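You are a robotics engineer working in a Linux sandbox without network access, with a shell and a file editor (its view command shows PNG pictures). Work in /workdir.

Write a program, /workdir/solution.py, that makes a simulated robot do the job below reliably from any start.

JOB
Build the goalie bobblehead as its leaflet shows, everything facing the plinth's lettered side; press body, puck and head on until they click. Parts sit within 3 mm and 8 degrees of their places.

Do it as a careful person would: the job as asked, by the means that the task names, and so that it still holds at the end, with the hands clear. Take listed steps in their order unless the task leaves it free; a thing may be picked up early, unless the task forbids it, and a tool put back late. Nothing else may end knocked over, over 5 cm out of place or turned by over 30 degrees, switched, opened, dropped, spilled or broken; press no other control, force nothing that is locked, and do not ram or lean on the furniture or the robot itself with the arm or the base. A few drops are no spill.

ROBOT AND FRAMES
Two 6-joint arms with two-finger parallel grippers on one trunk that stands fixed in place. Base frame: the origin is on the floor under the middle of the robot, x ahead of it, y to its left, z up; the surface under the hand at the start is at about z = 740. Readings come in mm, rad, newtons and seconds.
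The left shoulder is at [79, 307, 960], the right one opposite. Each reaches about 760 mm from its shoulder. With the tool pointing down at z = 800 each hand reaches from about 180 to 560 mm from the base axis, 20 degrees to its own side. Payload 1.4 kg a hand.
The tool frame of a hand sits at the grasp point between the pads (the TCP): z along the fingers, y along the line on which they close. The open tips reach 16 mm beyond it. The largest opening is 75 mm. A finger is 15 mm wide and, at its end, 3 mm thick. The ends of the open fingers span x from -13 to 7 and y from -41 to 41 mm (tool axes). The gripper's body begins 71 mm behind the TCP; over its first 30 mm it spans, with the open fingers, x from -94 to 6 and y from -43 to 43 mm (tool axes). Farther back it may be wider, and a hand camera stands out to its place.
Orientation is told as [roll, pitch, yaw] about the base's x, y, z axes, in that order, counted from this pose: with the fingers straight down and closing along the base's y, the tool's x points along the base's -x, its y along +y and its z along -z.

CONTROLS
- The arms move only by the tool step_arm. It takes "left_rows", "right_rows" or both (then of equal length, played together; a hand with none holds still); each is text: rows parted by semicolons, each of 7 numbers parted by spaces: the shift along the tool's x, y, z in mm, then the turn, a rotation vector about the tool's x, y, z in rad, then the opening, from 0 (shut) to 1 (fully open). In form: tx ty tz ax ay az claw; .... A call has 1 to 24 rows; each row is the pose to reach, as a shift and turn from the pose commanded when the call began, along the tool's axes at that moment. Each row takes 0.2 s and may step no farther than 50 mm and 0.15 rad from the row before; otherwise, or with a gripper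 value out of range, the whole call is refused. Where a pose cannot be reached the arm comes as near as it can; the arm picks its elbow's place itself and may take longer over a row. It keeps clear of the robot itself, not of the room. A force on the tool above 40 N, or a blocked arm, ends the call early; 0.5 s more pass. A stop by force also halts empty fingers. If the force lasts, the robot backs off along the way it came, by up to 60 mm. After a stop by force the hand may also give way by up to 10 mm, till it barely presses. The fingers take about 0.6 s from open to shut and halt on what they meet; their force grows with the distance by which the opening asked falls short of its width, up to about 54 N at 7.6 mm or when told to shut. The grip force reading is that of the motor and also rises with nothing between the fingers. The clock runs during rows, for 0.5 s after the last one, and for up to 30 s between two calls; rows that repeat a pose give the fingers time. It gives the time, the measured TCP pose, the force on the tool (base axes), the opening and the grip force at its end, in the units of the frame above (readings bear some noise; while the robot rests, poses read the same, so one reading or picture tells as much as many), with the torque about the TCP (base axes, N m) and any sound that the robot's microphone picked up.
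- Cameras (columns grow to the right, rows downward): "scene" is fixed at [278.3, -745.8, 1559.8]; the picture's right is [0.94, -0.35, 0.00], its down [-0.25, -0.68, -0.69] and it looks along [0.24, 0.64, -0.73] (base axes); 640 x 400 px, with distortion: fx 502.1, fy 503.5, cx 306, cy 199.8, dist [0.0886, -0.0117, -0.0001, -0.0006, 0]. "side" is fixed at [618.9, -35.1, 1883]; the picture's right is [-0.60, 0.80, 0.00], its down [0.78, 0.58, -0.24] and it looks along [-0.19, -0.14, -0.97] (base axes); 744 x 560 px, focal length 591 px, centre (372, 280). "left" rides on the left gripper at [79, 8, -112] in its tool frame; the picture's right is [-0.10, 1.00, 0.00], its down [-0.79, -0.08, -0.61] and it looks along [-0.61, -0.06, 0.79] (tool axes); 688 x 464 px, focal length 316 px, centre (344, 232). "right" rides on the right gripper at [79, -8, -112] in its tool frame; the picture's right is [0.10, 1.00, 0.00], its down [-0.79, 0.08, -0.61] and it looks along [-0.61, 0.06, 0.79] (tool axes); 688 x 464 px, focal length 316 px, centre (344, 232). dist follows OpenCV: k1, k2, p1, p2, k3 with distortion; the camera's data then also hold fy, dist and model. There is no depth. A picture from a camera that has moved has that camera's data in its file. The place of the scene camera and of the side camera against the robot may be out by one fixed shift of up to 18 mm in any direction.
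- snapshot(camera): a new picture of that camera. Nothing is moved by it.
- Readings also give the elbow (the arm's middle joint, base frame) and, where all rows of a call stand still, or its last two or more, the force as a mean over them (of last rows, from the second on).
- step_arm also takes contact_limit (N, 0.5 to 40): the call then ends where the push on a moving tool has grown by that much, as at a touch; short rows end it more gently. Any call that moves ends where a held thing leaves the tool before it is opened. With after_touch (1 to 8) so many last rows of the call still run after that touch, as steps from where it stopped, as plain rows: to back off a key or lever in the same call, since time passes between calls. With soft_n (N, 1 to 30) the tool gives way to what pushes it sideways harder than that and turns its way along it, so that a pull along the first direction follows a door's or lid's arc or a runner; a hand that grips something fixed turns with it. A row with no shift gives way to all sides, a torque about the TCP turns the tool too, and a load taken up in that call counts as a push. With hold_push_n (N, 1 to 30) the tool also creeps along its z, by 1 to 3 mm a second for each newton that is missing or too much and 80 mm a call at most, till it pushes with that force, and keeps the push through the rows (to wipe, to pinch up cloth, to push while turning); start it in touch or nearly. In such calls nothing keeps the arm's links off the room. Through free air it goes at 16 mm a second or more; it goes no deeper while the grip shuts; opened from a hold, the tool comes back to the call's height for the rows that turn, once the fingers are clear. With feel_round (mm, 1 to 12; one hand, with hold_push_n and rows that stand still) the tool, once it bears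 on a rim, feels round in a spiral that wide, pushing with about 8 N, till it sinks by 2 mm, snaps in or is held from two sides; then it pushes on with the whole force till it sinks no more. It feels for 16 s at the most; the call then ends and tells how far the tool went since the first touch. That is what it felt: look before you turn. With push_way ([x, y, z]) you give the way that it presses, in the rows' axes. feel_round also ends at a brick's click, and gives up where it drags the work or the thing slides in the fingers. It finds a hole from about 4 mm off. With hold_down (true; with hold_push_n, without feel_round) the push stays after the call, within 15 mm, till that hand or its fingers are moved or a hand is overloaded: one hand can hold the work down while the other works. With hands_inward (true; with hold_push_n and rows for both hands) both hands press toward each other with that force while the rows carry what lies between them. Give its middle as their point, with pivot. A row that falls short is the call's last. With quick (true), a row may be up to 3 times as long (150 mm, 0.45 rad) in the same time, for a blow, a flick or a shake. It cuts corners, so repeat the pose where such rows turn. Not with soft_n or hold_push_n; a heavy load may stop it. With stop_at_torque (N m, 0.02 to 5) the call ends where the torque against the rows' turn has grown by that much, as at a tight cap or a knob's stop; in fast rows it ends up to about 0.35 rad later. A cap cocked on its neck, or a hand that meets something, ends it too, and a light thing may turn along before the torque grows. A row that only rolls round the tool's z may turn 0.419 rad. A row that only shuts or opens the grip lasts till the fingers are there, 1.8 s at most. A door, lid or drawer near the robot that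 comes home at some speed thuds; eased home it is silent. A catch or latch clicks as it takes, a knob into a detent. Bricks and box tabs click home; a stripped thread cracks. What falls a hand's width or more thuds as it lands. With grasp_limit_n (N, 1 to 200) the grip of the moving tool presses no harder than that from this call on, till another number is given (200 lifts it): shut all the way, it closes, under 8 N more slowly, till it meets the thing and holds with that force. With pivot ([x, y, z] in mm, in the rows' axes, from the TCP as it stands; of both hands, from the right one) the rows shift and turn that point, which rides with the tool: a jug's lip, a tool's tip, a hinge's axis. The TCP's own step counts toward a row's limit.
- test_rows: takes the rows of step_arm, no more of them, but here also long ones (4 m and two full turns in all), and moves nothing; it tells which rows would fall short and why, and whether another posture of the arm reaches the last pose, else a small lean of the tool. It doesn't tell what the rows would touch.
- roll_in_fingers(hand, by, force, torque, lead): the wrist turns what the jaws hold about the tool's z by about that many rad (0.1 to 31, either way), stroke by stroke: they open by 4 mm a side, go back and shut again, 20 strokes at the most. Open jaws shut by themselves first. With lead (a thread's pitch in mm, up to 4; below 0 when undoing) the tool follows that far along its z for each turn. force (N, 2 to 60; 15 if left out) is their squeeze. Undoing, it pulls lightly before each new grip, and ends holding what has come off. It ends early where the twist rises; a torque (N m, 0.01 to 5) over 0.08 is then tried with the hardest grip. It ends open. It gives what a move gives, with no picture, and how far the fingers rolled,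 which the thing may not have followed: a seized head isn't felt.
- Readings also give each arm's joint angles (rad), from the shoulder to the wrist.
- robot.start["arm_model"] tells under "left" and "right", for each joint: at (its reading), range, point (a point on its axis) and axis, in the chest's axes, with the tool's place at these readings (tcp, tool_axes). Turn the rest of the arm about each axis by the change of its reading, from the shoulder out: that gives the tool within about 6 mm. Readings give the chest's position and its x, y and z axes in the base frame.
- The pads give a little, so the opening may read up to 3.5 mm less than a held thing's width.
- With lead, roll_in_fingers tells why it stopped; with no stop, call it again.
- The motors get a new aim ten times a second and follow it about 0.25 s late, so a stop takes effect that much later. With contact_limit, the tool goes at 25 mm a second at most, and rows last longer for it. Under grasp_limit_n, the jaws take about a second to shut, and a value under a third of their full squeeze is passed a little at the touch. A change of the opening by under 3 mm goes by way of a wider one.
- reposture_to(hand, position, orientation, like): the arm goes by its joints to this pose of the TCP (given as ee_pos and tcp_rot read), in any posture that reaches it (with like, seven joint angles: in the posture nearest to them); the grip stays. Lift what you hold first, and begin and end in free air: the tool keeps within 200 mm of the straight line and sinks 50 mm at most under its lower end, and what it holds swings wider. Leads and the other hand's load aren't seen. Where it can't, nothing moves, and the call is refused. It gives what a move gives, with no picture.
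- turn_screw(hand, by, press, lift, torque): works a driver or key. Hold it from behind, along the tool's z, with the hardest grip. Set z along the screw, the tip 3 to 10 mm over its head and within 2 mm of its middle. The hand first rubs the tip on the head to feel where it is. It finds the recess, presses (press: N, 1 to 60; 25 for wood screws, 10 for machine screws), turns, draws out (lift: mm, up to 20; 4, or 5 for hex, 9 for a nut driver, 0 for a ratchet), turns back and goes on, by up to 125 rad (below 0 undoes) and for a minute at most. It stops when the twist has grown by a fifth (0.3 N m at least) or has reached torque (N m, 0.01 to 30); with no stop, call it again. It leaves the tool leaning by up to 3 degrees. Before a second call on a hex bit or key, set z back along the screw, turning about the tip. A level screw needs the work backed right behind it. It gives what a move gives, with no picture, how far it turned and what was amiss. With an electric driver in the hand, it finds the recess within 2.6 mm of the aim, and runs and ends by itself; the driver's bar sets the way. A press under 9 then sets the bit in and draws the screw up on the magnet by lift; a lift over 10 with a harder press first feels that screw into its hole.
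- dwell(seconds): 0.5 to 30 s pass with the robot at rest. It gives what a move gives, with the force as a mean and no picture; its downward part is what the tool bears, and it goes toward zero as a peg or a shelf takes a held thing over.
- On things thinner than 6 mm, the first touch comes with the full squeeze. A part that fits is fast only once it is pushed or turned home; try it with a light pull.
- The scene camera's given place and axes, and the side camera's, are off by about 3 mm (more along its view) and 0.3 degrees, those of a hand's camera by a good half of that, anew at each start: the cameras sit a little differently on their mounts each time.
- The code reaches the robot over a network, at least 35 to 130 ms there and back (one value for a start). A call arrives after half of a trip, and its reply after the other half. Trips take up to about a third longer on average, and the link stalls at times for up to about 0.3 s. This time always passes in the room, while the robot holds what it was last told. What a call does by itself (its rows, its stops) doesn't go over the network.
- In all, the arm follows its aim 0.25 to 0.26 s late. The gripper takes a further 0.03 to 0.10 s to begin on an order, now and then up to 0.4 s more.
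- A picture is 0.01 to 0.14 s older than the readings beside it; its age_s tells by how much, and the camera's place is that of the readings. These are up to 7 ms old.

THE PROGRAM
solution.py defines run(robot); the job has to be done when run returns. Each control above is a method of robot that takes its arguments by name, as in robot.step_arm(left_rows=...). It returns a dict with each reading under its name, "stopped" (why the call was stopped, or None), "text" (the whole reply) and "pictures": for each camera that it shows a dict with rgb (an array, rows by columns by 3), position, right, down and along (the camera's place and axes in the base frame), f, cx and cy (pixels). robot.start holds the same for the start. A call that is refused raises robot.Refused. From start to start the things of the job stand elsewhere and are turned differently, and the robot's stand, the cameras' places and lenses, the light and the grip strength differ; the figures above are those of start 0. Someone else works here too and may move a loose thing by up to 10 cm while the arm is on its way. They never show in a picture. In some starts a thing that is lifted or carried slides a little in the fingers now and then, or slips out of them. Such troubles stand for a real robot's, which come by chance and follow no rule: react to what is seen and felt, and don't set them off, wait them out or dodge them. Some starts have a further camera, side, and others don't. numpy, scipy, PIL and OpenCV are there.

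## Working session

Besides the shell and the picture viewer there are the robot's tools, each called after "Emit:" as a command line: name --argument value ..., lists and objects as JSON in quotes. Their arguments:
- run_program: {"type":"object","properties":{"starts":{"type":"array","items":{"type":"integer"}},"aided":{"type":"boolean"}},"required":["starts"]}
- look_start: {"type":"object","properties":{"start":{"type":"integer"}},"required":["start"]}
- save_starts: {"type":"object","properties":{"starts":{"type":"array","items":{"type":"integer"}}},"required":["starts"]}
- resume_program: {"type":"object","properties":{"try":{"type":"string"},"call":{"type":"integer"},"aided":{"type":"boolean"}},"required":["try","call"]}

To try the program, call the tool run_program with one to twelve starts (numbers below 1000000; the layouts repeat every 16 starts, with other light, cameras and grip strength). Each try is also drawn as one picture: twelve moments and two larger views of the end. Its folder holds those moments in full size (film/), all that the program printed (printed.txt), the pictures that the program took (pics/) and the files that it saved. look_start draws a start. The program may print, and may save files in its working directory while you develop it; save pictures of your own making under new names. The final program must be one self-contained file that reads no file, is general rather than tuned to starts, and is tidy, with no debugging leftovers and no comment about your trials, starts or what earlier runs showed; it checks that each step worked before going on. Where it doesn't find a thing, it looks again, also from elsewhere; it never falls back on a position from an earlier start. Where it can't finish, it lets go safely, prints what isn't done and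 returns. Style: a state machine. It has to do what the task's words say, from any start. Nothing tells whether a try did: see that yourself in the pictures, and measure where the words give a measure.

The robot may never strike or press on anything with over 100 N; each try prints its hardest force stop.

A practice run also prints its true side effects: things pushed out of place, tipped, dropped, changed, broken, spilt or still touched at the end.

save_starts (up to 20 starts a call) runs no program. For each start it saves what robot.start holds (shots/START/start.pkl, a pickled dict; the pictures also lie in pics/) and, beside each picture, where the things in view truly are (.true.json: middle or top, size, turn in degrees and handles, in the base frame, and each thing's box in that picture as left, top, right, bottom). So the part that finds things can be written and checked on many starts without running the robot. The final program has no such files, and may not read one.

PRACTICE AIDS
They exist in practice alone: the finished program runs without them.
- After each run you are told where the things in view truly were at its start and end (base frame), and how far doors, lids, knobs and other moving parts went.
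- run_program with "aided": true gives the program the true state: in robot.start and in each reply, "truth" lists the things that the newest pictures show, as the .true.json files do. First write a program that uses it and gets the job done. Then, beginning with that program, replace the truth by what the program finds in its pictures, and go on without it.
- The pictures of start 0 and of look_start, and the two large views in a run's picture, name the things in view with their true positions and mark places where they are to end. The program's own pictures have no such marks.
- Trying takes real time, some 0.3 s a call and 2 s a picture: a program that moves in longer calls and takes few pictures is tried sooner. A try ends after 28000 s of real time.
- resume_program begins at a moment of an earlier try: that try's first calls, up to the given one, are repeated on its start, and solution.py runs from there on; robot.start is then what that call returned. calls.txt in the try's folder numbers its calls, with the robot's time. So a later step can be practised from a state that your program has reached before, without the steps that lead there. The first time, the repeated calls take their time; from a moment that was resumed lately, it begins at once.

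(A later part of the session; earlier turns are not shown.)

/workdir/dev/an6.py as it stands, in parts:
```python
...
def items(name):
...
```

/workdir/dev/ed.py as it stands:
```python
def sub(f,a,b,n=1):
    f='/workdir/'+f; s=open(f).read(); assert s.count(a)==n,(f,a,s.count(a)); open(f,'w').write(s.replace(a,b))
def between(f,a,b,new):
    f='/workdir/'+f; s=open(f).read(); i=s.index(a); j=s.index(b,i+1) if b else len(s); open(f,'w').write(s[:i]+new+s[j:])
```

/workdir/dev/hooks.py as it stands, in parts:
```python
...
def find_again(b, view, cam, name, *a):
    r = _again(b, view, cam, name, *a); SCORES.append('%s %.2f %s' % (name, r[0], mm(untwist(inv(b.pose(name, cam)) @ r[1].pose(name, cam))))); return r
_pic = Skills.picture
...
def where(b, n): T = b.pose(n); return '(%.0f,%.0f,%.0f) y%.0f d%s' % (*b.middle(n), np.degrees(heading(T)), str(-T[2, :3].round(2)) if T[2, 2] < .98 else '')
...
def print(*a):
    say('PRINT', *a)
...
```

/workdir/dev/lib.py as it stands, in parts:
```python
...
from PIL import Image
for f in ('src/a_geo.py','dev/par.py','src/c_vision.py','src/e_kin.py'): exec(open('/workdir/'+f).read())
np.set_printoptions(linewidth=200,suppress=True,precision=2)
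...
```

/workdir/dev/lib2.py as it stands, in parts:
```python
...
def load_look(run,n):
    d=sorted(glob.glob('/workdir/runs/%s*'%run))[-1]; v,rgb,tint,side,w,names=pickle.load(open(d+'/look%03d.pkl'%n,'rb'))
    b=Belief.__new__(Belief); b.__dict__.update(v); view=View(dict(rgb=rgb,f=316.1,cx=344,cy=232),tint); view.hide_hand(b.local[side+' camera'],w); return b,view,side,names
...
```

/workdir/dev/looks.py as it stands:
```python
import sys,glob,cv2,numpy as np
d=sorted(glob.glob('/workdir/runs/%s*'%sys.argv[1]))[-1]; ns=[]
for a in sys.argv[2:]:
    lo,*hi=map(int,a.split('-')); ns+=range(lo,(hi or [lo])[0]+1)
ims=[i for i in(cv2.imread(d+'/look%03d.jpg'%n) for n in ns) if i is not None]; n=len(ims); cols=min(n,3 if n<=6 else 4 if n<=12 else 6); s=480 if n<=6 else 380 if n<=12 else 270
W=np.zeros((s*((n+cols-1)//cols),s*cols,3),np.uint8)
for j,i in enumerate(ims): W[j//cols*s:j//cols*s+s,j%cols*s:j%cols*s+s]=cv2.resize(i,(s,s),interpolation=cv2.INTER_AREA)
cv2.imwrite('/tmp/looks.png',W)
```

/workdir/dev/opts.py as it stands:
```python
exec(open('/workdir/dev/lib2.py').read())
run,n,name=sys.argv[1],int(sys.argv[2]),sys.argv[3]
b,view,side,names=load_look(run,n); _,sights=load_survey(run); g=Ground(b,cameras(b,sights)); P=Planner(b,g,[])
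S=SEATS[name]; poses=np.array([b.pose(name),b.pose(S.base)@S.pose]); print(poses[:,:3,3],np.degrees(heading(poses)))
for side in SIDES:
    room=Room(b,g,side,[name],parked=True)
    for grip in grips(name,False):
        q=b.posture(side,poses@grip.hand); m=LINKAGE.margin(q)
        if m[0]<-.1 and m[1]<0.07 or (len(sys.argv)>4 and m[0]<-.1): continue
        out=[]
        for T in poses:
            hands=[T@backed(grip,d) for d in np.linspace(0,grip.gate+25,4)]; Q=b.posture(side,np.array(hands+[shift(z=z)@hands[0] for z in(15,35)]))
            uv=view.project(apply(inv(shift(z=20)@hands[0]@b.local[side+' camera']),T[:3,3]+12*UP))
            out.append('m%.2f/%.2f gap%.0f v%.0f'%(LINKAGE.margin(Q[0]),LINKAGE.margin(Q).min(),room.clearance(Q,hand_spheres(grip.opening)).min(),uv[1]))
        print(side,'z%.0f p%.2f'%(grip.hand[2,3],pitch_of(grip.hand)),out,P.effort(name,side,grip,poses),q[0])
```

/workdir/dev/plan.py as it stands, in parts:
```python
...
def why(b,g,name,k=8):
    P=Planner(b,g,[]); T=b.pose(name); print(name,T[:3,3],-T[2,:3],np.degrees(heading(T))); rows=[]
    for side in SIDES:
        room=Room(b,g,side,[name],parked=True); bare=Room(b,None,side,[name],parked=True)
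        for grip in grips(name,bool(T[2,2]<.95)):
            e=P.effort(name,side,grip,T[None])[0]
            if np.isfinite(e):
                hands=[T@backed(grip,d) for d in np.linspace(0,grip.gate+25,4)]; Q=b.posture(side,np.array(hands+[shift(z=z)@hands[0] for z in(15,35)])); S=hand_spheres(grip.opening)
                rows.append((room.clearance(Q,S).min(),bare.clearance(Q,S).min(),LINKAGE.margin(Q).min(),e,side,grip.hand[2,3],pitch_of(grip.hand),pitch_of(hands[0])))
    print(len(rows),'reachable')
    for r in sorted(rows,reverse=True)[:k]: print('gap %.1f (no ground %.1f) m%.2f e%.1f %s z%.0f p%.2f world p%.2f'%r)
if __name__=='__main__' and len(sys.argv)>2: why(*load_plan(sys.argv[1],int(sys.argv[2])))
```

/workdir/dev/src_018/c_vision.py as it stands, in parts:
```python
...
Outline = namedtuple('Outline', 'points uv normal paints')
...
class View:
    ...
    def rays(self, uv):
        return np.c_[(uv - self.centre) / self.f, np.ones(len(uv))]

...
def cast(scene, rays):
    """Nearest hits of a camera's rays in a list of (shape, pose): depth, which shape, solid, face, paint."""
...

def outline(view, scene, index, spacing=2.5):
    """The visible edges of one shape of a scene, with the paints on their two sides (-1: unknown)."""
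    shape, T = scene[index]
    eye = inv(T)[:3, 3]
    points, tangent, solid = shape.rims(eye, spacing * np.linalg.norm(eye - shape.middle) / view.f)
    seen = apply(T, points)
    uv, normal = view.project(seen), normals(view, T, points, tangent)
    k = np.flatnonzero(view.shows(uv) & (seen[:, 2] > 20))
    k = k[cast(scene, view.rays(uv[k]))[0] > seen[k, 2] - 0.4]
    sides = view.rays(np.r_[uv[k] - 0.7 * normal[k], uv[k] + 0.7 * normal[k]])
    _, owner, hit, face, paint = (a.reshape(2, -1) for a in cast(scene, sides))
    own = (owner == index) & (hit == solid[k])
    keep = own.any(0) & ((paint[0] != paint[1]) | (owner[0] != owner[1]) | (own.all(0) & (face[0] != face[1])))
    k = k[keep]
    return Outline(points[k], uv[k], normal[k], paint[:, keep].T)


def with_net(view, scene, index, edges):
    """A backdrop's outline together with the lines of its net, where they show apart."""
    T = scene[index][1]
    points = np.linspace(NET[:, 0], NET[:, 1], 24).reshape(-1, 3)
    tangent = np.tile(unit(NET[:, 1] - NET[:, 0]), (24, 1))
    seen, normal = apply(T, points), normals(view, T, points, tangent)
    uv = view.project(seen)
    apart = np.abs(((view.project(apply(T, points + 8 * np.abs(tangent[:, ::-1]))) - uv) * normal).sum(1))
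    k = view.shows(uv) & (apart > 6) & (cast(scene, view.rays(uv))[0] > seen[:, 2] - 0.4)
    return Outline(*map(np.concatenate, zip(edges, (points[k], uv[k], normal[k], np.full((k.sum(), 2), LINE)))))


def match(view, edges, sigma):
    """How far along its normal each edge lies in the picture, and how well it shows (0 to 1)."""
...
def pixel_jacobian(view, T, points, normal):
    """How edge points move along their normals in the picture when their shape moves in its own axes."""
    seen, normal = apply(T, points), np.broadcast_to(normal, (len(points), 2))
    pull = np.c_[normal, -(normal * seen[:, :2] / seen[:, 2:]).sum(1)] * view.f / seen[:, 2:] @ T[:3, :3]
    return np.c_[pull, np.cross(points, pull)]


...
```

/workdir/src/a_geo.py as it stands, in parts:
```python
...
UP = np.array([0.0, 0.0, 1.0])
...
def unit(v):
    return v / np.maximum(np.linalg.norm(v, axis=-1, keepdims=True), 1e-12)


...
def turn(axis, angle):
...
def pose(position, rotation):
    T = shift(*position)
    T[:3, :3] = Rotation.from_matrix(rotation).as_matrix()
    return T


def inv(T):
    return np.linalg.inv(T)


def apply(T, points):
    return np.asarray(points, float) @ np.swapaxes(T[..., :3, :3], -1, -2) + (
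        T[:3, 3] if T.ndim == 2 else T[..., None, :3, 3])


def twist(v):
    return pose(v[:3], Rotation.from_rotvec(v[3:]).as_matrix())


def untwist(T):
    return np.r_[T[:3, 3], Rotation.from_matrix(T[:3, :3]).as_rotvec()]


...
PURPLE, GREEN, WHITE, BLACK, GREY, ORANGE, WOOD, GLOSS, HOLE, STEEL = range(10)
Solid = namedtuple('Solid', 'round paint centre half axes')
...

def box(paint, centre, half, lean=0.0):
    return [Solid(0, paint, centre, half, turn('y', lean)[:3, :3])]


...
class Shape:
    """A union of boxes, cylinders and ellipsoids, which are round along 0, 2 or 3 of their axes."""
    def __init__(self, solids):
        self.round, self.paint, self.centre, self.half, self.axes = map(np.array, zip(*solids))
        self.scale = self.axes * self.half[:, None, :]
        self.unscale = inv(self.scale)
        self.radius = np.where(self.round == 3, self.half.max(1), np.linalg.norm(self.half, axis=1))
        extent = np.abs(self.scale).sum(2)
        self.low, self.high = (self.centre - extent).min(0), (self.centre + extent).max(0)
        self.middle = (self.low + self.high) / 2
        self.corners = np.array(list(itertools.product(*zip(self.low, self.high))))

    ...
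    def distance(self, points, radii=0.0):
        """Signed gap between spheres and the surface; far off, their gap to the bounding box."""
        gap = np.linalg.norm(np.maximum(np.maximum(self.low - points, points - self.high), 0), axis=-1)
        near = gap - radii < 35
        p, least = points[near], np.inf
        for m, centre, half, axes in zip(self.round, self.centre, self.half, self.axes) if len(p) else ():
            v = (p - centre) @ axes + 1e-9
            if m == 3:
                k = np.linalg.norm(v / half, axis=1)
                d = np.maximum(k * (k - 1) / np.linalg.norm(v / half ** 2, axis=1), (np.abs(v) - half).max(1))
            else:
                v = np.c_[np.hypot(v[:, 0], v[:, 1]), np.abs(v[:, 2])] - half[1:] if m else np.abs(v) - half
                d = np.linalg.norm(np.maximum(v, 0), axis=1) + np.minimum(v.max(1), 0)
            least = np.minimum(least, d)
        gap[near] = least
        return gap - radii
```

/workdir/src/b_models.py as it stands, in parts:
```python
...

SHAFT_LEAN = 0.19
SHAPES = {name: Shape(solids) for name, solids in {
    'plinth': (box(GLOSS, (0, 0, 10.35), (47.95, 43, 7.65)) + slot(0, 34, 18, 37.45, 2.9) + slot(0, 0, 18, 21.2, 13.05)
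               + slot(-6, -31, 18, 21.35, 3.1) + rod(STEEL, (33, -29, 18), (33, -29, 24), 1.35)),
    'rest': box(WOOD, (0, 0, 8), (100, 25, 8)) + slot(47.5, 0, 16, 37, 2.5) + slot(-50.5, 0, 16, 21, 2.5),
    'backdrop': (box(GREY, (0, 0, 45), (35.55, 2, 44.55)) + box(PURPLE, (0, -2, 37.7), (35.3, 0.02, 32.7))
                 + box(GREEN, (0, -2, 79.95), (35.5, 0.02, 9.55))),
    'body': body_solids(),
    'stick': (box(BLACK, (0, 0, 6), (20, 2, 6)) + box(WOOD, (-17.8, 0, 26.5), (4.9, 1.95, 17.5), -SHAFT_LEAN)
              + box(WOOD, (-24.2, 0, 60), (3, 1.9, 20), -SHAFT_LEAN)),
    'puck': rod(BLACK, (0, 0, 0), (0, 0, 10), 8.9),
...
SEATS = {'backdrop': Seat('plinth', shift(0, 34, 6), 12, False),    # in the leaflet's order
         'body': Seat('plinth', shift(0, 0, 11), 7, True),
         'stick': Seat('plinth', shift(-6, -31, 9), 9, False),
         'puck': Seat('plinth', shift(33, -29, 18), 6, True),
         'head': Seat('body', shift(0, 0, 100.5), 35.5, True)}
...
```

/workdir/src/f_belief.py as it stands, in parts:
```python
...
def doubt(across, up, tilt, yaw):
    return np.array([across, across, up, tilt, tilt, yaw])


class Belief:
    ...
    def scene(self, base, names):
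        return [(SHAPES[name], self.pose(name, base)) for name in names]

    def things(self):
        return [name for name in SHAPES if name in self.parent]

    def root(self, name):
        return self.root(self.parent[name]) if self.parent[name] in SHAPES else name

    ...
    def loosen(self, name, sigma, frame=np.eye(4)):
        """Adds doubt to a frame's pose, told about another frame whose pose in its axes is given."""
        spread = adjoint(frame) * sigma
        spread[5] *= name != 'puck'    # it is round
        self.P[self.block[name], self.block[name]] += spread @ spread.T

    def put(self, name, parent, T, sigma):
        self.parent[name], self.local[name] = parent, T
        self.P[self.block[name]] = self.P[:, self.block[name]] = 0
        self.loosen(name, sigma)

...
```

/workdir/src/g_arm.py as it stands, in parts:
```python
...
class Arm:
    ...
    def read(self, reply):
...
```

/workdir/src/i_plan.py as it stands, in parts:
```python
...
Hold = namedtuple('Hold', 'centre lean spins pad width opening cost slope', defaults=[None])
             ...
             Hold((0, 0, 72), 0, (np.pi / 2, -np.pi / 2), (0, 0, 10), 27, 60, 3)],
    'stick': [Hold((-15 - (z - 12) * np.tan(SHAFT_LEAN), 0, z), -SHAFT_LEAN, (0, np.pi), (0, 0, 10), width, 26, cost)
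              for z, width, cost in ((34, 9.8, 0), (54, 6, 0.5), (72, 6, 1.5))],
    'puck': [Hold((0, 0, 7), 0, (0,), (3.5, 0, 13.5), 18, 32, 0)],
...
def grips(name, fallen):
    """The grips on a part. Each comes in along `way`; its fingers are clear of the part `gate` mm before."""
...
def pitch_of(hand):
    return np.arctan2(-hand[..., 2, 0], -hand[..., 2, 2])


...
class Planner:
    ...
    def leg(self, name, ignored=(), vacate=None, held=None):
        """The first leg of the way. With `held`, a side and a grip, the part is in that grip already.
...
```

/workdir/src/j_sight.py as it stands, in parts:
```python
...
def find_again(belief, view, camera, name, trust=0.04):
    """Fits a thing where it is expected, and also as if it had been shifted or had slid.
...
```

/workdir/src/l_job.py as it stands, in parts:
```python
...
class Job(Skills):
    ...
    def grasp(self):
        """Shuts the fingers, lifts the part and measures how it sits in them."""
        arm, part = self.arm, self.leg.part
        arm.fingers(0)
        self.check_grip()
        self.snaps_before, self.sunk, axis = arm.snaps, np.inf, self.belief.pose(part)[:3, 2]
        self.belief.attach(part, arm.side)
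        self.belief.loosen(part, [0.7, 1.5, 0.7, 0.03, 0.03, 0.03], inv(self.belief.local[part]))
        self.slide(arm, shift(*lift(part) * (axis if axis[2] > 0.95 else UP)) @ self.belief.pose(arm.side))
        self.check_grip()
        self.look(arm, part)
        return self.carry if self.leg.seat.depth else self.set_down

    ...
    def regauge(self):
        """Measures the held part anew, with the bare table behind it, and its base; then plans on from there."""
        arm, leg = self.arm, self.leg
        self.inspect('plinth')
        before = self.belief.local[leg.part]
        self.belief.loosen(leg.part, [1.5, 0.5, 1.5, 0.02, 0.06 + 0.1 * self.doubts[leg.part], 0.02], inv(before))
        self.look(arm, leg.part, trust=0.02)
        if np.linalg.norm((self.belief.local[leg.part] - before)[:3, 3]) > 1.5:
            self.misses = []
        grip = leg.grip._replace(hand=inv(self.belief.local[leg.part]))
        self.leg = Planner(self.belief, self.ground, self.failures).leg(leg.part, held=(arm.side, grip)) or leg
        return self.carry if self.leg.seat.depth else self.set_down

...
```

View /tmp/a.png

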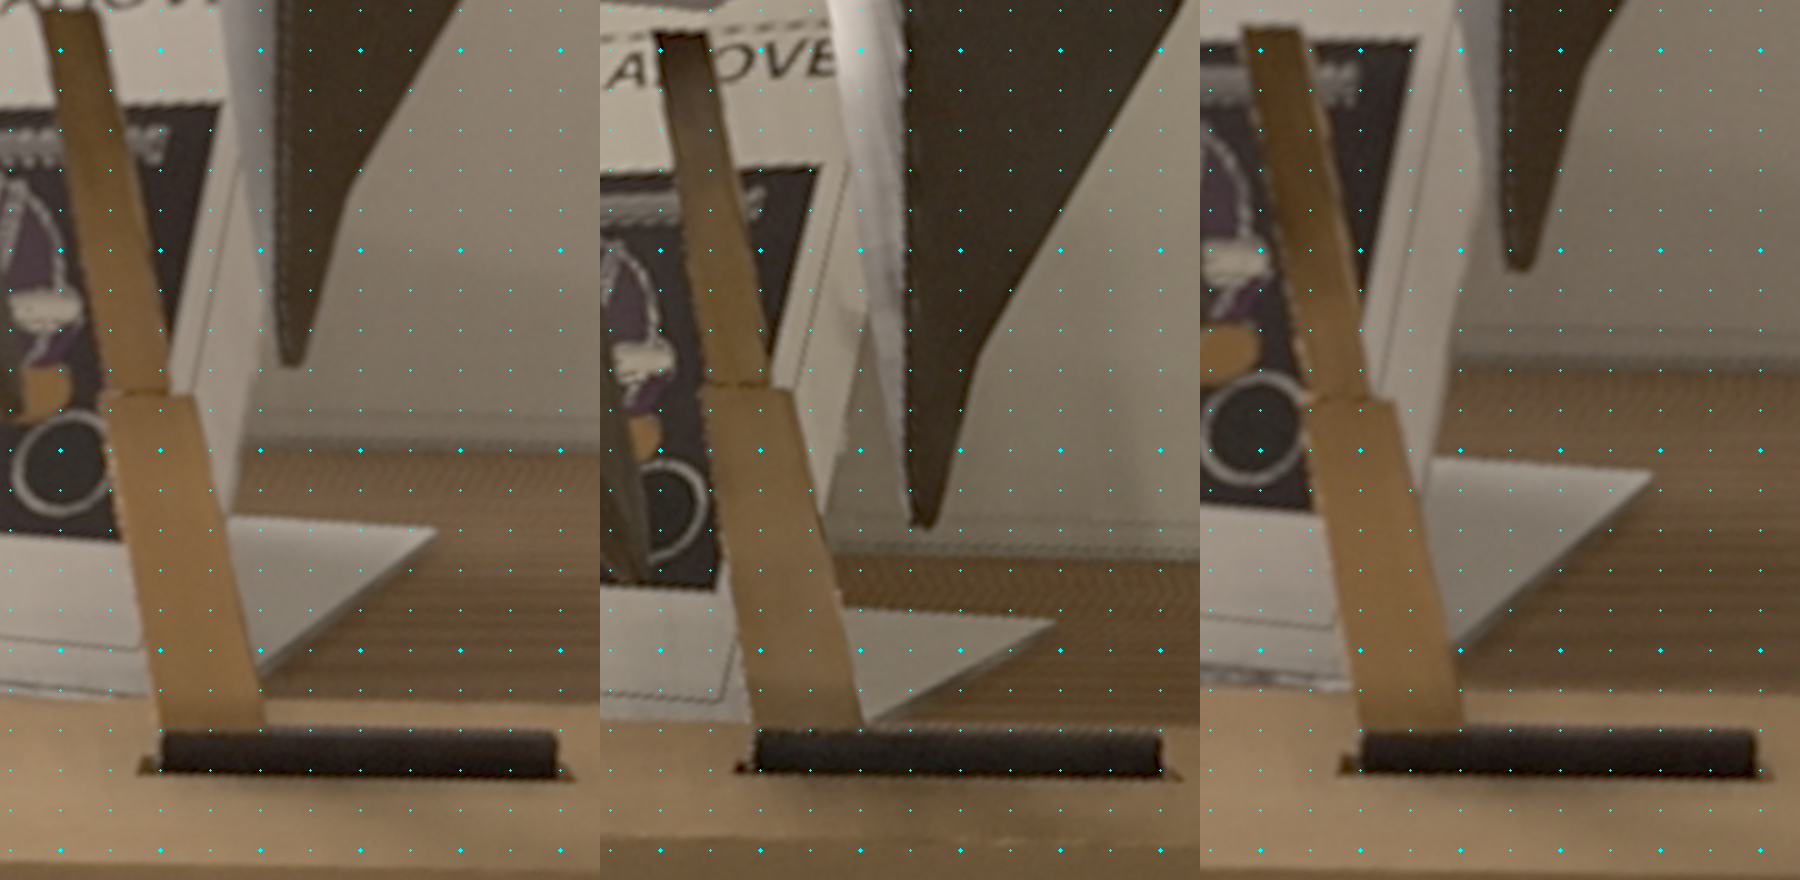

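```bash
cd /workdir && python3 - <<'E'
exec(open('dev/ed.py').read())
sub('src/a_geo.py',"""def box(paint, centre, half, lean=0.0):
    return [Solid(0, paint, centre, half, turn('y', lean)[:3, :3])]""","""def box(paint, centre, half, shear=0.0):
    return [Solid(0, paint, centre, half, np.array([[1, 0, shear], [0, 1, 0], [0, 0, 1]]))]""")
sub('src/a_geo.py',"""        self.radius = np.where(self.round == 3, self.half.max(1), np.linalg.norm(self.half, axis=1))
        extent = np.abs(self.scale).sum(2)
""","""        extent = np.abs(self.scale).sum(2)
        self.radius = np.where(self.round == 3, self.half.max(1), np.linalg.norm(extent, axis=1))
""")
sub('src/a_geo.py',"""        for m, centre, half, axes in zip(self.round, self.centre, self.half, self.axes) if len(p) else ():
            v = (p - centre) @ axes + 1e-9
""","""        for m, centre, half, unscale in zip(self.round, self.centre, self.half, self.unscale) if len(p) else ():
            v = (p - centre) @ unscale.T * half + 1e-9
""")
E
cat > dev/stickfit.py <<'E'
exec(open('/workdir/dev/lib2.py').read())
import re
def strip(x0,z0,x1,z1,w,t): return box(WOOD,((x0+x1+w)/2,0,(z0+z1)/2),(abs(w)/2,t,(z1-z0)/2),(x1-x0)/(z1-z0))
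def model(p):
    h,l0,l1,r0,r1,zm,u0,u1,top,t,L=p
    return Shape(box(BLACK,(0,0,h/2),(L,2,h/2))+strip(l0,h,l1,top,4.8,t)+strip(r0,h,r1,zm,-6.5,t)+strip(u0,zm,u1,top,-3,t))
p=np.array([12,-20.2,-31,-9.5,-16.8,45,-19.2,-25.7,80,2,20.]); p0=p.copy(); sig=np.array([1,1,.15,1,1,2,1,1,.1,.3,.05])
C=[]
for d in sorted(glob.glob('/workdir/runs/0[12]*')):
    if not os.path.exists(d+'/log.txt') or int(d.split('/')[-1][:3])<19: continue
    c=[(d.split('/')[-1],int(m[1])) for l in open(d+'/log.txt') for m in [re.match(r'\[\d+\] look (\d+) .*stick (\S+)',l)] if m]
    C+=c[:7]
V=[]
for run,n in C:
    b,view,side,names=load_look(run,n); cam=side+' camera'; SHAPES['stick']=model(p)
    try:
        if b.root('stick')!='stick': b=find_again(b,view,cam,b.root('stick')).belief
        f=find_again(b,view,cam,'stick')
    except Exception as e: continue
    if f.score>.5:
        view.rgb=view.rgb.astype(np.float16).astype(np.float32); V.append([view,f.belief.pose('stick',cam),f.belief.scene(cam,[k for k in b.things() if k!='stick'])])
print(len(V))
for it in range(6):
    S=model(p); H=np.diag(1/sig**2); g=(p0-p)/sig**2; keep=[]; rs=[]
    for v in V:
        view,T,others=v; e=outline(view,[(S,T)]+others,0,1.5)
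        if len(e.uv)<30: keep.append(None); continue
        U=np.einsum('sij,nsj->nsi',S.unscale,e.points[:,None]-S.centre); k=np.abs(np.sort(np.abs(U),2)[...,1:]-1).sum(2).argmin(1); U=U[np.arange(len(k)),k]
        miss,merit=match(view,e,1.2); w=merit/(1+(miss/.7)**2); A=pixel_jacobian(view,T,e.points,e.normal); rs.append(np.median(np.abs(miss)))
        B=[]
        for i in range(len(p)):
            S2=model(p+.01*np.eye(len(p))[i]); B.append((A[:,:3]*(S2.centre[k]+np.einsum('nij,nj->ni',S2.scale[k],U)-e.points)).sum(1)/.01)
        B=np.array(B).T; M=np.linalg.inv((A.T*w)@A+np.diag(1/np.array([2,2,2,.03,.03,.03])**2)); X=M@(A.T*w)
        H+=(B.T*w)@(B-A@X@B); g+=(B.T*w)@(miss-A@X@miss); keep.append((X,B,miss))
    d=np.linalg.solve(H,g); p=p+d
    for v,kk in zip(V,keep):
        if kk: v[1]=v[1]@twist(kk[0]@(kk[2]-kk[1]@d))
    print(p.round(2),'%.3f'%np.mean(rs))
E
python3 dev/stickfit.py
```

```text
63
[ 12.14 -20.31 -31.22  -9.31 -16.89  45.02 -19.03 -25.77  79.89   1.86  20.  ] 0.391
[ 12.2  -20.38 -31.3   -9.24 -16.93  45.09 -18.97 -25.76  79.9    1.85  20.01] 0.330
[ 12.23 -20.44 -31.38  -9.23 -16.96  45.12 -18.97 -25.78  79.91   1.85  20.02] 0.316
[ 12.25 -20.48 -31.43  -9.23 -16.97  45.11 -18.97 -25.8   79.92   1.85  20.03] 0.311
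[ 12.25 -20.51 -31.47  -9.23 -16.98  45.1  -18.98 -25.81  79.94   1.85  20.03] 0.308
[ 12.25 -20.51 -31.5   -9.23 -16.97  45.1  -18.98 -25.8   79.95   1.85  20.03] 0.307
```

```bash
cd /workdir && cat > /tmp/t.py <<'E'
exec(open('/workdir/dev/stickfit.py').read().split("p=np.array")[0])
def mm(v): return np.r_[np.round(v[:3], 1), np.round(np.degrees(v[3:]), 1)]
old=Shape([s._replace(axes=turn('y',s.axes[0,2])[:3,:3]) for s in (box(BLACK,(0,0,6),(20,2,6))+box(WOOD,(-17.8,0,26.5),(4.9,1.95,17.5),-.19)+box(WOOD,(-24.2,0,60),(3,1.9,20),-.19))])
M={'old':old,'fit':model([12.25,-20.5,-31.5,-9.23,-17,45.1,-19,-25.8,80,1.85,20.03]),'mid':model([12.15,-20.25,-31.15,-9.1,-16.8,44.8,-18.8,-25.5,79.7,1.9,19.85])}
for d in sorted(glob.glob('/workdir/runs/0[12]*')):
    if not os.path.exists(d+'/log.txt') or int(d.split('/')[-1][:3])<19: continue
    L=open(d+'/log.txt').read()
    for m in re.finditer(r'shut \S+\n\[\d+\] look (\d+) (?:. )?stick',L):
        out=[]
        for k,S in M.items():
            SHAPES['stick']=S; r=[]
            b0,*_=load_look(d.split('/')[-1],int(m[1]))
            for n in (0,1,2):
                b,view,side,names=load_look(d.split('/')[-1],int(m[1])+n); blk=b.block['stick']; b.put('stick',side,b0.local['stick'],0); b.P[blk,blk]=b0.P[blk,blk]
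                j=find_again(b,view,side+' camera','stick',-9); r.append(np.r_[j.score,mm(untwist(inv(b0.local['stick'])@j.belief.local['stick']))[[1,2,3]]])
            out.append('%s %s'%(k,np.median(r,0).round(2)))
        print(d[-11:],'z%.0f p%.2f'%(inv(b0.local['stick'])[2,3],pitch_of(inv(b0.local['stick']))),*out)
E
python3 /tmp/t.py
```

```text
019_start12 z83 p0.40 old [ 0.73 -1.5   2.5  -1.1 ] fit [ 0.73 -0.9   1.6  -1.3 ] mid [ 0.75 -1.5   2.3  -1.5 ]
019_start13 z82 p0.40 old [ 0.7 -0.2  1.8 -0.6] fit [ 0.76 -0.4   1.7  -0.9 ] mid [ 0.76 -1.4   2.8  -1.5 ]
019_start14 z83 p0.40 old [0.73 0.6  0.6  0.  ] fit [ 0.77 -0.5   1.5  -0.6 ] mid [ 0.76 -1.    2.2  -0.8 ]
020_start18 z78 p0.73 old [ 0.75 -0.8   0.1  -0.9 ] fit [ 0.8 -0.3 -0.3 -0.8] mid [ 0.79 -1.1   0.2  -1.1 ]
020_start19 z81 p0.41 old [ 0.7  0.3  0.6 -0.3] fit [ 0.73 -0.4   1.   -0.6 ] mid [ 0.74 -1.4   2.1  -1.2 ]
020_start32 z79 p0.62 old [ 0.73 -0.5   1.1  -0.4 ] fit [ 0.77 -0.6   0.9  -0.6 ] mid [ 0.79 -1.5   1.6  -1.1 ]
021_start17 z82 p0.40 old [ 0.68 -2.5   3.1  -1.7 ] fit [ 0.74 -2.2   2.5  -1.8 ] mid [ 0.73 -2.7   3.1  -2.  ]
023_start63 z41 p1.01 old [ 0.56 -3.3  -1.1  -5.5 ] fit [ 0.6 -3.8 -1.3 -4.2] mid [ 0.62 -4.6  -0.9  -6.7 ]
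023_start63 z81 p0.41 old [0.72 0.4  0.4  0.  ] fit [ 0.77  0.9  -0.1   0.1 ] mid [ 0.76  0.3   0.6  -0.2 ]
```

```bash
cd /workdir && cat > /tmp/t2.py <<'E'
exec(open('/tmp/t.py').read().split("for d in sorted")[0])
b0,*_=load_look('023_start63',42); L0=b0.local['stick']
for n in (42,43,46,52,55,57,63):
    out=[]
    for k in ('old','fit'):
        SHAPES['stick']=M[k]
        b,view,side,names=load_look('023_start63',n); b.put('stick','right',L0,[1,1,1,.06,.02,.02])
        for _ in range(4):
            b.loosen('stick',[1.5,.5,1.5,.02,.06,.02],inv(b.local['stick'])); f=find_again(b,view,'right camera','stick',.02); b=f.belief
        out.append('%s %.2f %s'%(k,f.score,mm(untwist(inv(L0)@b.local['stick']))))
    print(n,*out)
E
python3 /tmp/t2.py
```

```text
42 old 0.52 [-0.2 -2.5 -0.9 -3.3  0.4 -0.9] fit 0.63 [-0.3 -3.5 -1.1 -5.4  0.9  0.9]
43 old 0.63 [-0.3 -5.5 -1.1 -9.3  1.7 -0.3] fit 0.65 [-0.2 -4.7 -1.5 -8.3  1.  -0. ]
46 old 0.56 [ -0.9  -7.6  -0.8 -10.1   2.3   1.1] fit 0.59 [-0.2 -4.9 -1.5 -8.2  1.  -0.8]
52 old 0.63 [  0.3 -13.1   0.7  -7.3   0.1  -4.2] fit 0.66 [ -0.1 -10.2  -0.1  -8.9   0.9  -1.7]
55 old 0.62 [-0.7 -4.9 -1.5 -8.6  2.5  4.2] fit 0.60 [-0.5 -2.4 -1.7  0.1  1.6  1.5]
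57 old 0.52 [ 0.  -9.6 -0.1 -4.9  0.5 -2.3] fit 0.50 [-0.6 -3.5 -1.4 -5.4  1.5 -0. ]
63 old 0.56 [-0.4 -3.9 -1.4 -7.2  2.2  2.5] fit 0.60 [-0.3 -4.3 -1.6 -9.4  1.2  1.8]
```

```bash
cd /workdir && python3 - <<'E'
exec(open('dev/ed.py').read())
sub('src/c_vision.py',"""    sides = view.rays(np.r_[uv[k] - 0.7 * normal[k], uv[k] + 0.7 * normal[k]])
    _, owner, hit, face, paint = (a.reshape(2, -1) for a in cast(scene, sides))
    own = (owner == index) & (hit == solid[k])
    keep = own.any(0) & ((paint[0] != paint[1]) | (owner[0] != owner[1]) | (own.all(0) & (face[0] != face[1])))
    k = k[keep]
    return Outline(points[k], uv[k], normal[k], paint[:, keep].T)
""","""    beside = np.vstack([uv[k] + pixels * normal[k] for pixels in (-0.7, 0.7, -3, 3)])
    _, owner, hit, face, paint = (a.reshape(4, -1) for a in cast(scene, view.rays(beside)))
    own = (owner == index) & (hit == solid[k])
    crease = own.all(0) & (face[0] != face[1])    # one that is close to a rim cannot be told from it
    keep = own[:2].any(0) & ((paint[0] != paint[1]) | (owner[0] != owner[1]) | crease)
    k = k[keep]
    return Outline(points[k], uv[k], normal[k], paint[:2, keep].T)
""")
E
python3 dev/stickfit.py | tail -1; python3 /tmp/t2.py
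```

```text
[ 12.3  -20.54 -31.55  -9.24 -17.09  45.27 -19.09 -25.96  79.94   1.83  20.01] 0.293
42 old 0.56 [-0.5 -3.1 -1.  -1.1  2.1  1.2] fit 0.60 [-0.3 -2.5 -1.3  0.2  1.2 -0.1]
43 old 0.64 [-0.3 -5.3 -1.1 -8.7  1.7 -0.2] fit 0.65 [-0.2 -4.9 -1.4 -8.6  1.   0.4]
46 old 0.58 [-0.7 -6.9 -0.8 -8.6  1.9 -1.1] fit 0.58 [-0.6 -6.7 -1.2 -7.9  1.4  0.4]
52 old 0.63 [  0.3 -12.7   0.6  -7.2   0.2  -3.2] fit 0.69 [-0.4 -6.1 -0.9 -3.5  1.4  0. ]
55 old 0.61 [-0.8 -3.1 -1.8 -1.4  3.   4.2] fit 0.62 [-0.4 -2.2 -2.1 -5.9  1.2 -0.1]
57 old 0.57 [  0.3 -11.7   0.1 -10.3  -0.   -2.6] fit 0.49 [-0.6 -3.5 -1.4 -5.5  1.5 -0.1]
63 old 0.59 [  0.1  -9.   -0.7 -11.    1.7  -0.8] fit 0.60 [-0.3 -4.1 -1.6 -8.2  1.2  1. ]
```

```bash
cd /workdir && python3 dev/opts.py 023_start63 38 stick 1 | cut -c1-120 | grep -v "inf.*inf"; python3 - <<'E'
exec(open('/workdir/dev/lib2.py').read())
b,*_=load_look('023_start63',38)
for name in SEATS:
    out=[]
    for g in grips(name,False):
        if pitch_of(g.hand)>.8 and abs(g.hand[0,2])<.25 and g.hand[1,2]>0:
            c=g.hand@b.local['right camera']; _,d,a=apply(inv(c),-10*UP); out.append('z%.0f p%.2f e%.2f d%.2f'%(g.hand[2,3],np.arctan2(g.hand[1,2],-g.hand[2,2]),unit(c[:3,3])[2],d/a))
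    print(name,out)
for name in SEATS:
    out=[]
    for g in grips(name,False):
        p=np.arctan2(g.hand[1,2],-g.hand[2,2])
        if .8<p<1.25 and abs(g.hand[0,2])<.25:
            c=g.hand@b.local['right camera']; _,d,a=apply(inv(c),-10*UP); out.append('z%.0f p%.1f e%.2f d%.2f'%(g.hand[2,3],p,unit(c[:3,3])[2],d/a))
    print(name,' | '.join(out[:12]))
E
```

```text
[[692.56  38.77 747.39]
 [483.13 192.66 749.  ]] [-44.94 -45.04]
right z39 p1.00 ['m0.38/0.38 gap14 v106', 'm0.92/0.91 gap5 v106'] [1.35 0.93] [ 0.51  1.34  0.74  0.05 -0.15 -0.31]
right z38 p1.10 ['m0.57/0.57 gap0 v103', 'm0.99/0.99 gap3 v103'] [1.45 1.29] [ 0.5   1.29  0.93 -0.18 -0.19 -0.3 ]
right z59 p1.00 ['m0.40/0.37 gap34 v59', 'm0.91/0.89 gap4 v59'] [1.57 1.19] [ 0.52  1.3   0.76  0.08 -0.15 -0.31]
right z58 p1.10 ['m0.59/0.59 gap20 v52', 'm1.02/0.99 gap4 v52'] [1.68 1.54] [ 0.51  1.24  0.95 -0.15 -0.19 -0.3 ]
right z58 p1.20 ['m0.71/0.71 gap5 v47', 'm0.97/0.88 gap4 v47'] [2.02 1.96] [ 0.5   1.23  1.07 -0.36 -0.22 -0.28]
right z57 p1.28 ['m0.78/0.78 gap-7 v44', 'm0.81/0.71 gap-4 v44'] [2.38 2.34] [ 0.49  1.23  1.14 -0.51 -0.25 -0.27]
right z77 p1.00 ['m0.41/0.36 gap36 v15', 'm0.90/0.87 gap5 v15'] [2.06 1.69] [ 0.53  1.26  0.77  0.11 -0.14 -0.3 ]
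right z76 p1.10 ['m0.60/0.58 gap34 v4', 'm1.01/0.99 gap5 v4'] [2.16 2.05] [ 0.52  1.2   0.96 -0.12 -0.18 -0.29]
right z76 p1.20 ['m0.73/0.73 gap23 v-6', 'm1.01/0.93 gap5 v-6'] [2.51 2.46] [ 0.51  1.18  1.09 -0.33 -0.22 -0.28]
right z75 p1.28 ['m0.80/0.80 gap11 v-13', 'm0.86/0.76 gap5 v-13'] [2.88 2.84] [ 0.5   1.18  1.16 -0.48 -0.25 -0.27]
right z74 p1.35 ['m0.85/0.78 gap1 v-18', 'm0.72/0.61 gap3 v-18'] [3.24 3.2 ] [ 0.49  1.2   1.21 -0.61 -0.27 -0.25]
right z73 p1.42 ['m0.80/0.65 gap-9 v-23', 'm0.59/0.47 gap-7 v-23'] [ inf 3.59] [ 0.48  1.22  1.23 -0.73 -0.3  -0.23]
backdrop ['z50 p0.85 e0.41 d-0.44', 'z50 p1.00 e0.29 d-0.47', 'z50 p1.10 e0.20 d-0.49', 'z49 p1.20 e0.11 d-0.50', 'z49 p1.28 e0.03 d-0.50', 'z49 p1.35 e-0.04 d-0.51', 'z48 p1.42 e-0.11 d-0.51', 'z65 p0.85 e0.49 d-0.54', 'z65 p1.00 e0.38 d-0.59', 'z65 p1.10 e0.30 d-0.61', 'z64 p1.20 e0.21 d-0.64', 'z64 p1.28 e0.14 d-0.65', 'z64 p1.35 e0.07 d-0.66', 'z63 p1.42 e0.01 d-0.67', 'z80 p0.85 e0.55 d-0.64', 'z80 p1.00 e0.46 d-0.70', 'z80 p1.10 e0.39 d-0.74', 'z79 p1.20 e0.31 d-0.78', 'z79 p1.28 e0.25 d-0.81', 'z79 p1.35 e0.19 d-0.83', 'z78 p1.42 e0.12 d-0.85', 'z92 p0.85 e0.59 d-0.70', 'z91 p1.00 e0.50 d-0.77', 'z90 p1.10 e0.43 d-0.82', 'z89 p1.20 e0.36 d-0.86', 'z89 p1.28 e0.30 d-0.90', 'z88 p1.35 e0.24 d-0.92', 'z87 p1.42 e0.18 d-0.95', 'z91 p0.85 e0.59 d-0.70', 'z90 p1.00 e0.50 d-0.77', 'z89 p1.10 e0.43 d-0.82', 'z89 p1.20 e0.36 d-0.87', 'z88 p1.28 e0.30 d-0.90', 'z88 p1.35 e0.24 d-0.93', 'z87 p1.42 e0.18 d-0.95', 'z91 p0.85 e0.59 d-0.70', 'z90 p1.00 e0.50 d-0.77', 'z89 p1.10 e0.43 d-0.82', 'z89 p1.20 e0.36 d-0.87', 'z88 p1.28 e0.30 d-0.90', 'z88 p1.35 e0.24 d-0.93', 'z87 p1.42 e0.18 d-0.95']
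body ['z68 p0.85 e0.49 d-0.55', 'z68 p1.00 e0.38 d-0.59', 'z67 p1.10 e0.30 d-0.62', 'z66 p1.20 e0.22 d-0.64', 'z66 p1.28 e0.15 d-0.66', 'z65 p1.35 e0.08 d-0.67', 'z65 p1.42 e0.02 d-0.68', 'z83 p0.85 e0.56 d-0.65', 'z83 p1.00 e0.46 d-0.71', 'z82 p1.10 e0.39 d-0.75', 'z81 p1.20 e0.32 d-0.79', 'z81 p1.28 e0.25 d-0.82', 'z80 p1.35 e0.19 d-0.84', 'z80 p1.42 e0.13 d-0.86']
stick ['z40 p0.86 e0.35 d-0.39', 'z39 p1.01 e0.22 d-0.41', 'z38 p1.11 e0.13 d-0.42', 'z38 p1.21 e0.04 d-0.43', 'z37 p1.28 e-0.04 d-0.43', 'z36 p1.35 e-0.11 d-0.43', 'z35 p1.42 e-0.18 d-0.43', 'z60 p0.86 e0.46 d-0.52', 'z59 p1.01 e0.34 d-0.56', 'z58 p1.11 e0.26 d-0.58', 'z58 p1.21 e0.17 d-0.60', 'z57 p1.28 e0.10 d-0.61', 'z56 p1.35 e0.03 d-0.62', 'z55 p1.42 e-0.04 d-0.62', 'z78 p0.86 e0.54 d-0.64', 'z77 p1.01 e0.44 d-0.70', 'z76 p1.11 e0.37 d-0.74', 'z76 p1.21 e0.29 d-0.77', 'z75 p1.28 e0.22 d-0.79', 'z74 p1.35 e0.16 d-0.81', 'z73 p1.42 e0.10 d-0.83']
puck ['z19 p0.85 e0.21 d-0.22', 'z17 p1.00 e0.07 d-0.22', 'z16 p1.10 e-0.03 d-0.22', 'z15 p1.20 e-0.13 d-0.22', 'z14 p1.28 e-0.21 d-0.22', 'z13 p1.35 e-0.28 d-0.22', 'z12 p1.42 e-0.35 d-0.22']
head []
backdrop z50 p0.9 e0.41 d-0.44 | z50 p1.0 e0.29 d-0.47 | z50 p1.1 e0.20 d-0.49 | z49 p1.2 e0.11 d-0.50 | z65 p0.9 e0.49 d-0.54 | z65 p1.0 e0.38 d-0.59 | z65 p1.1 e0.30 d-0.61 | z64 p1.2 e0.21 d-0.64 | z80 p0.9 e0.55 d-0.64 | z80 p1.0 e0.46 d-0.70 | z80 p1.1 e0.39 d-0.74 | z79 p1.2 e0.31 d-0.78
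body z68 p0.9 e0.49 d-0.55 | z68 p1.0 e0.38 d-0.59 | z67 p1.1 e0.30 d-0.62 | z66 p1.2 e0.22 d-0.64 | z83 p0.9 e0.56 d-0.65 | z83 p1.0 e0.46 d-0.71 | z82 p1.1 e0.39 d-0.75 | z81 p1.2 e0.32 d-0.79
stick z40 p0.9 e0.35 d-0.39 | z39 p1.0 e0.22 d-0.41 | z38 p1.1 e0.13 d-0.42 | z38 p1.2 e0.04 d-0.43 | z60 p0.9 e0.46 d-0.52 | z59 p1.0 e0.34 d-0.56 | z58 p1.1 e0.26 d-0.58 | z58 p1.2 e0.17 d-0.60 | z78 p0.9 e0.54 d-0.64 | z77 p1.0 e0.44 d-0.70 | z76 p1.1 e0.37 d-0.74 | z76 p1.2 e0.29 d-0.77
puck z19 p0.9 e0.21 d-0.22 | z17 p1.0 e0.07 d-0.22 | z16 p1.1 e-0.03 d-0.22 | z15 p1.2 e-0.13 d-0.22
head 
```

```bash
cd /workdir && python3 - <<'E'
exec(open('dev/ed.py').read())
sub('src/b_models.py',"""SHAFT_LEAN = 0.19
SHAPES""","""SHAPES""")
sub('src/b_models.py',"""    'stick': (box(BLACK, (0, 0, 6), (20, 2, 6)) + box(WOOD, (-17.8, 0, 26.5), (4.9, 1.95, 17.5), -SHAFT_LEAN)
              + box(WOOD, (-24.2, 0, 60), (3, 1.9, 20), -SHAFT_LEAN)),""","""    'stick': (box(BLACK, (0, 0, 6.17), (20, 2, 6.17)) + box(WOOD, (-23.65, 0, 46.15), (2.4, 1.85, 33.8), -0.163)
              + box(WOOD, (-16.4, 0, 28.8), (3.25, 1.85, 16.45), -0.238)
              + box(WOOD, (-24, 0, 62.6), (1.5, 1.85, 17.35), -0.198)),""")
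sub('src/i_plan.py',"""    'stick': [Hold((-15 - (z - 12) * np.tan(SHAFT_LEAN), 0, z), -SHAFT_LEAN, (0, np.pi), (0, 0, 10), width, 26, cost)
              for z, width, cost in ((34, 9.8, 0), (54, 6, 0.5), (72, 6, 1.5))],""","""    'stick': [Hold((-19.3, 0, 34), -0.19, (0, np.pi), (0, 0, 10), 9.6, 26, 3),
              Hold((-24.1, 0, 54), -0.18, (0, np.pi), (0, 0, 10), 6.4, 26, 0.5),
              Hold((-27.3, 0, 72), -0.18, (0, np.pi), (0, 0, 10), 5.8, 26, 1.5)],""")
sub('src/l_job.py',"""        self.belief.loosen(part, [0.7, 1.5, 0.7, 0.03, 0.03, 0.03], inv(self.belief.local[part]))
""","""        self.belief.loosen(part, [0.7, 1.5, 0.7, 0.03, 0.025, 0.03], inv(self.belief.local[part]))
        self.belief.loosen(part, doubt(0, 0, 0.03, 0))    # the fingers may have tipped it on its foot
""")
sub('src/l_job.py',"[1.5, 0.5, 1.5, 0.02, 0.06 + 0.1 * self.doubts[leg.part], 0.02], inv(before))","np.array([0.5, 0.2, 0.5, 0.01, 0.035, 0.01]) * (1 + self.doubts[leg.part]), inv(before))")
E
grep -n "SHAFT" src/*.py; cat > /tmp/t3.py <<'E'
exec(open('/workdir/dev/lib2.py').read())
import re,collections
new=outline; s=open('/workdir/src/c_vision.py').read(); s=s[s.index('def outline('):s.index('def with_net')].replace('(-0.7, 0.7, -3, 3)','(-0.7, 0.7, -.7, .7)'); exec(s); old=outline
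D=collections.defaultdict(list); rng=np.random.default_rng(0)
for run in ('020_start18','020_start19','020_start32','021_start17'):
    for n in [int(m) for m in re.findall(r'\] look (\d+) ',open(f'/workdir/runs/{run}/log.txt').read())][::2]:
        b,view,side,names=load_look(run,n)
        for name in dict.fromkeys(b.root(k) for k in names if k in SHAPES):
            r=[]
            for outline in (old,new): r.append(find_again(b,view,side+' camera',name,9))
            d=untwist(inv(r[0].belief.pose(name,side+' camera'))@r[1].belief.pose(name,side+' camera')); D[name].append([r[0].score,r[1].score,*d[:3]])
for k,v in D.items(): print(k,len(v),np.mean(v,0),np.std(v,0)[2:])
E
python3 /tmp/t3.py; ./build.sh hooks
```

```text
head 27 [ 0.65  0.66 -0.    0.    0.  ] [0.   0.   0.01]
rest 16 [ 0.63  0.63 -0.01 -0.01  0.  ] [0.01 0.02 0.01]
backdrop 14 [ 0.83  0.83 -0.    0.   -0.  ] [0. 0. 0.]
plinth 65 [ 0.7   0.7   0.   -0.02  0.  ] [0.03 0.04 0.04]
body 23 [ 0.61  0.62 -0.   -0.15 -0.02] [0.07 0.4  0.04]
stick 11 [ 0.69  0.69  0.01  0.01 -0.01] [0.01 0.01 0.01]
puck 20 [ 0.75  0.75  0.   -0.   -0.  ] [0.01 0.03 0.01]
2142 solution.py
```

```bash
cd /workdir && python3 dev/looks.py 022_start63 46 47 48; grep -n "look 4[78]\|NEAR 4[67]" runs/022_start63/log.txt | cut -c1-150
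```

```text
95:[189] NEAR 46 backdrop 0.80/1 (561,267,741) y134 d[ 0.01  1.   -0.03] rival 0.56 (547,209,742) y-44 d[ 0.07  1.   -0.01] 10s
103:[206] look 47 l backdrop 0.67 [ 0.8 -1.6  3.9 -0.7 -0.3 -0.8]
111:[224] look 48 l backdrop 0.70 [ 0.2 -0.4  0.4 -0.4 -0.2 -0. ]
```

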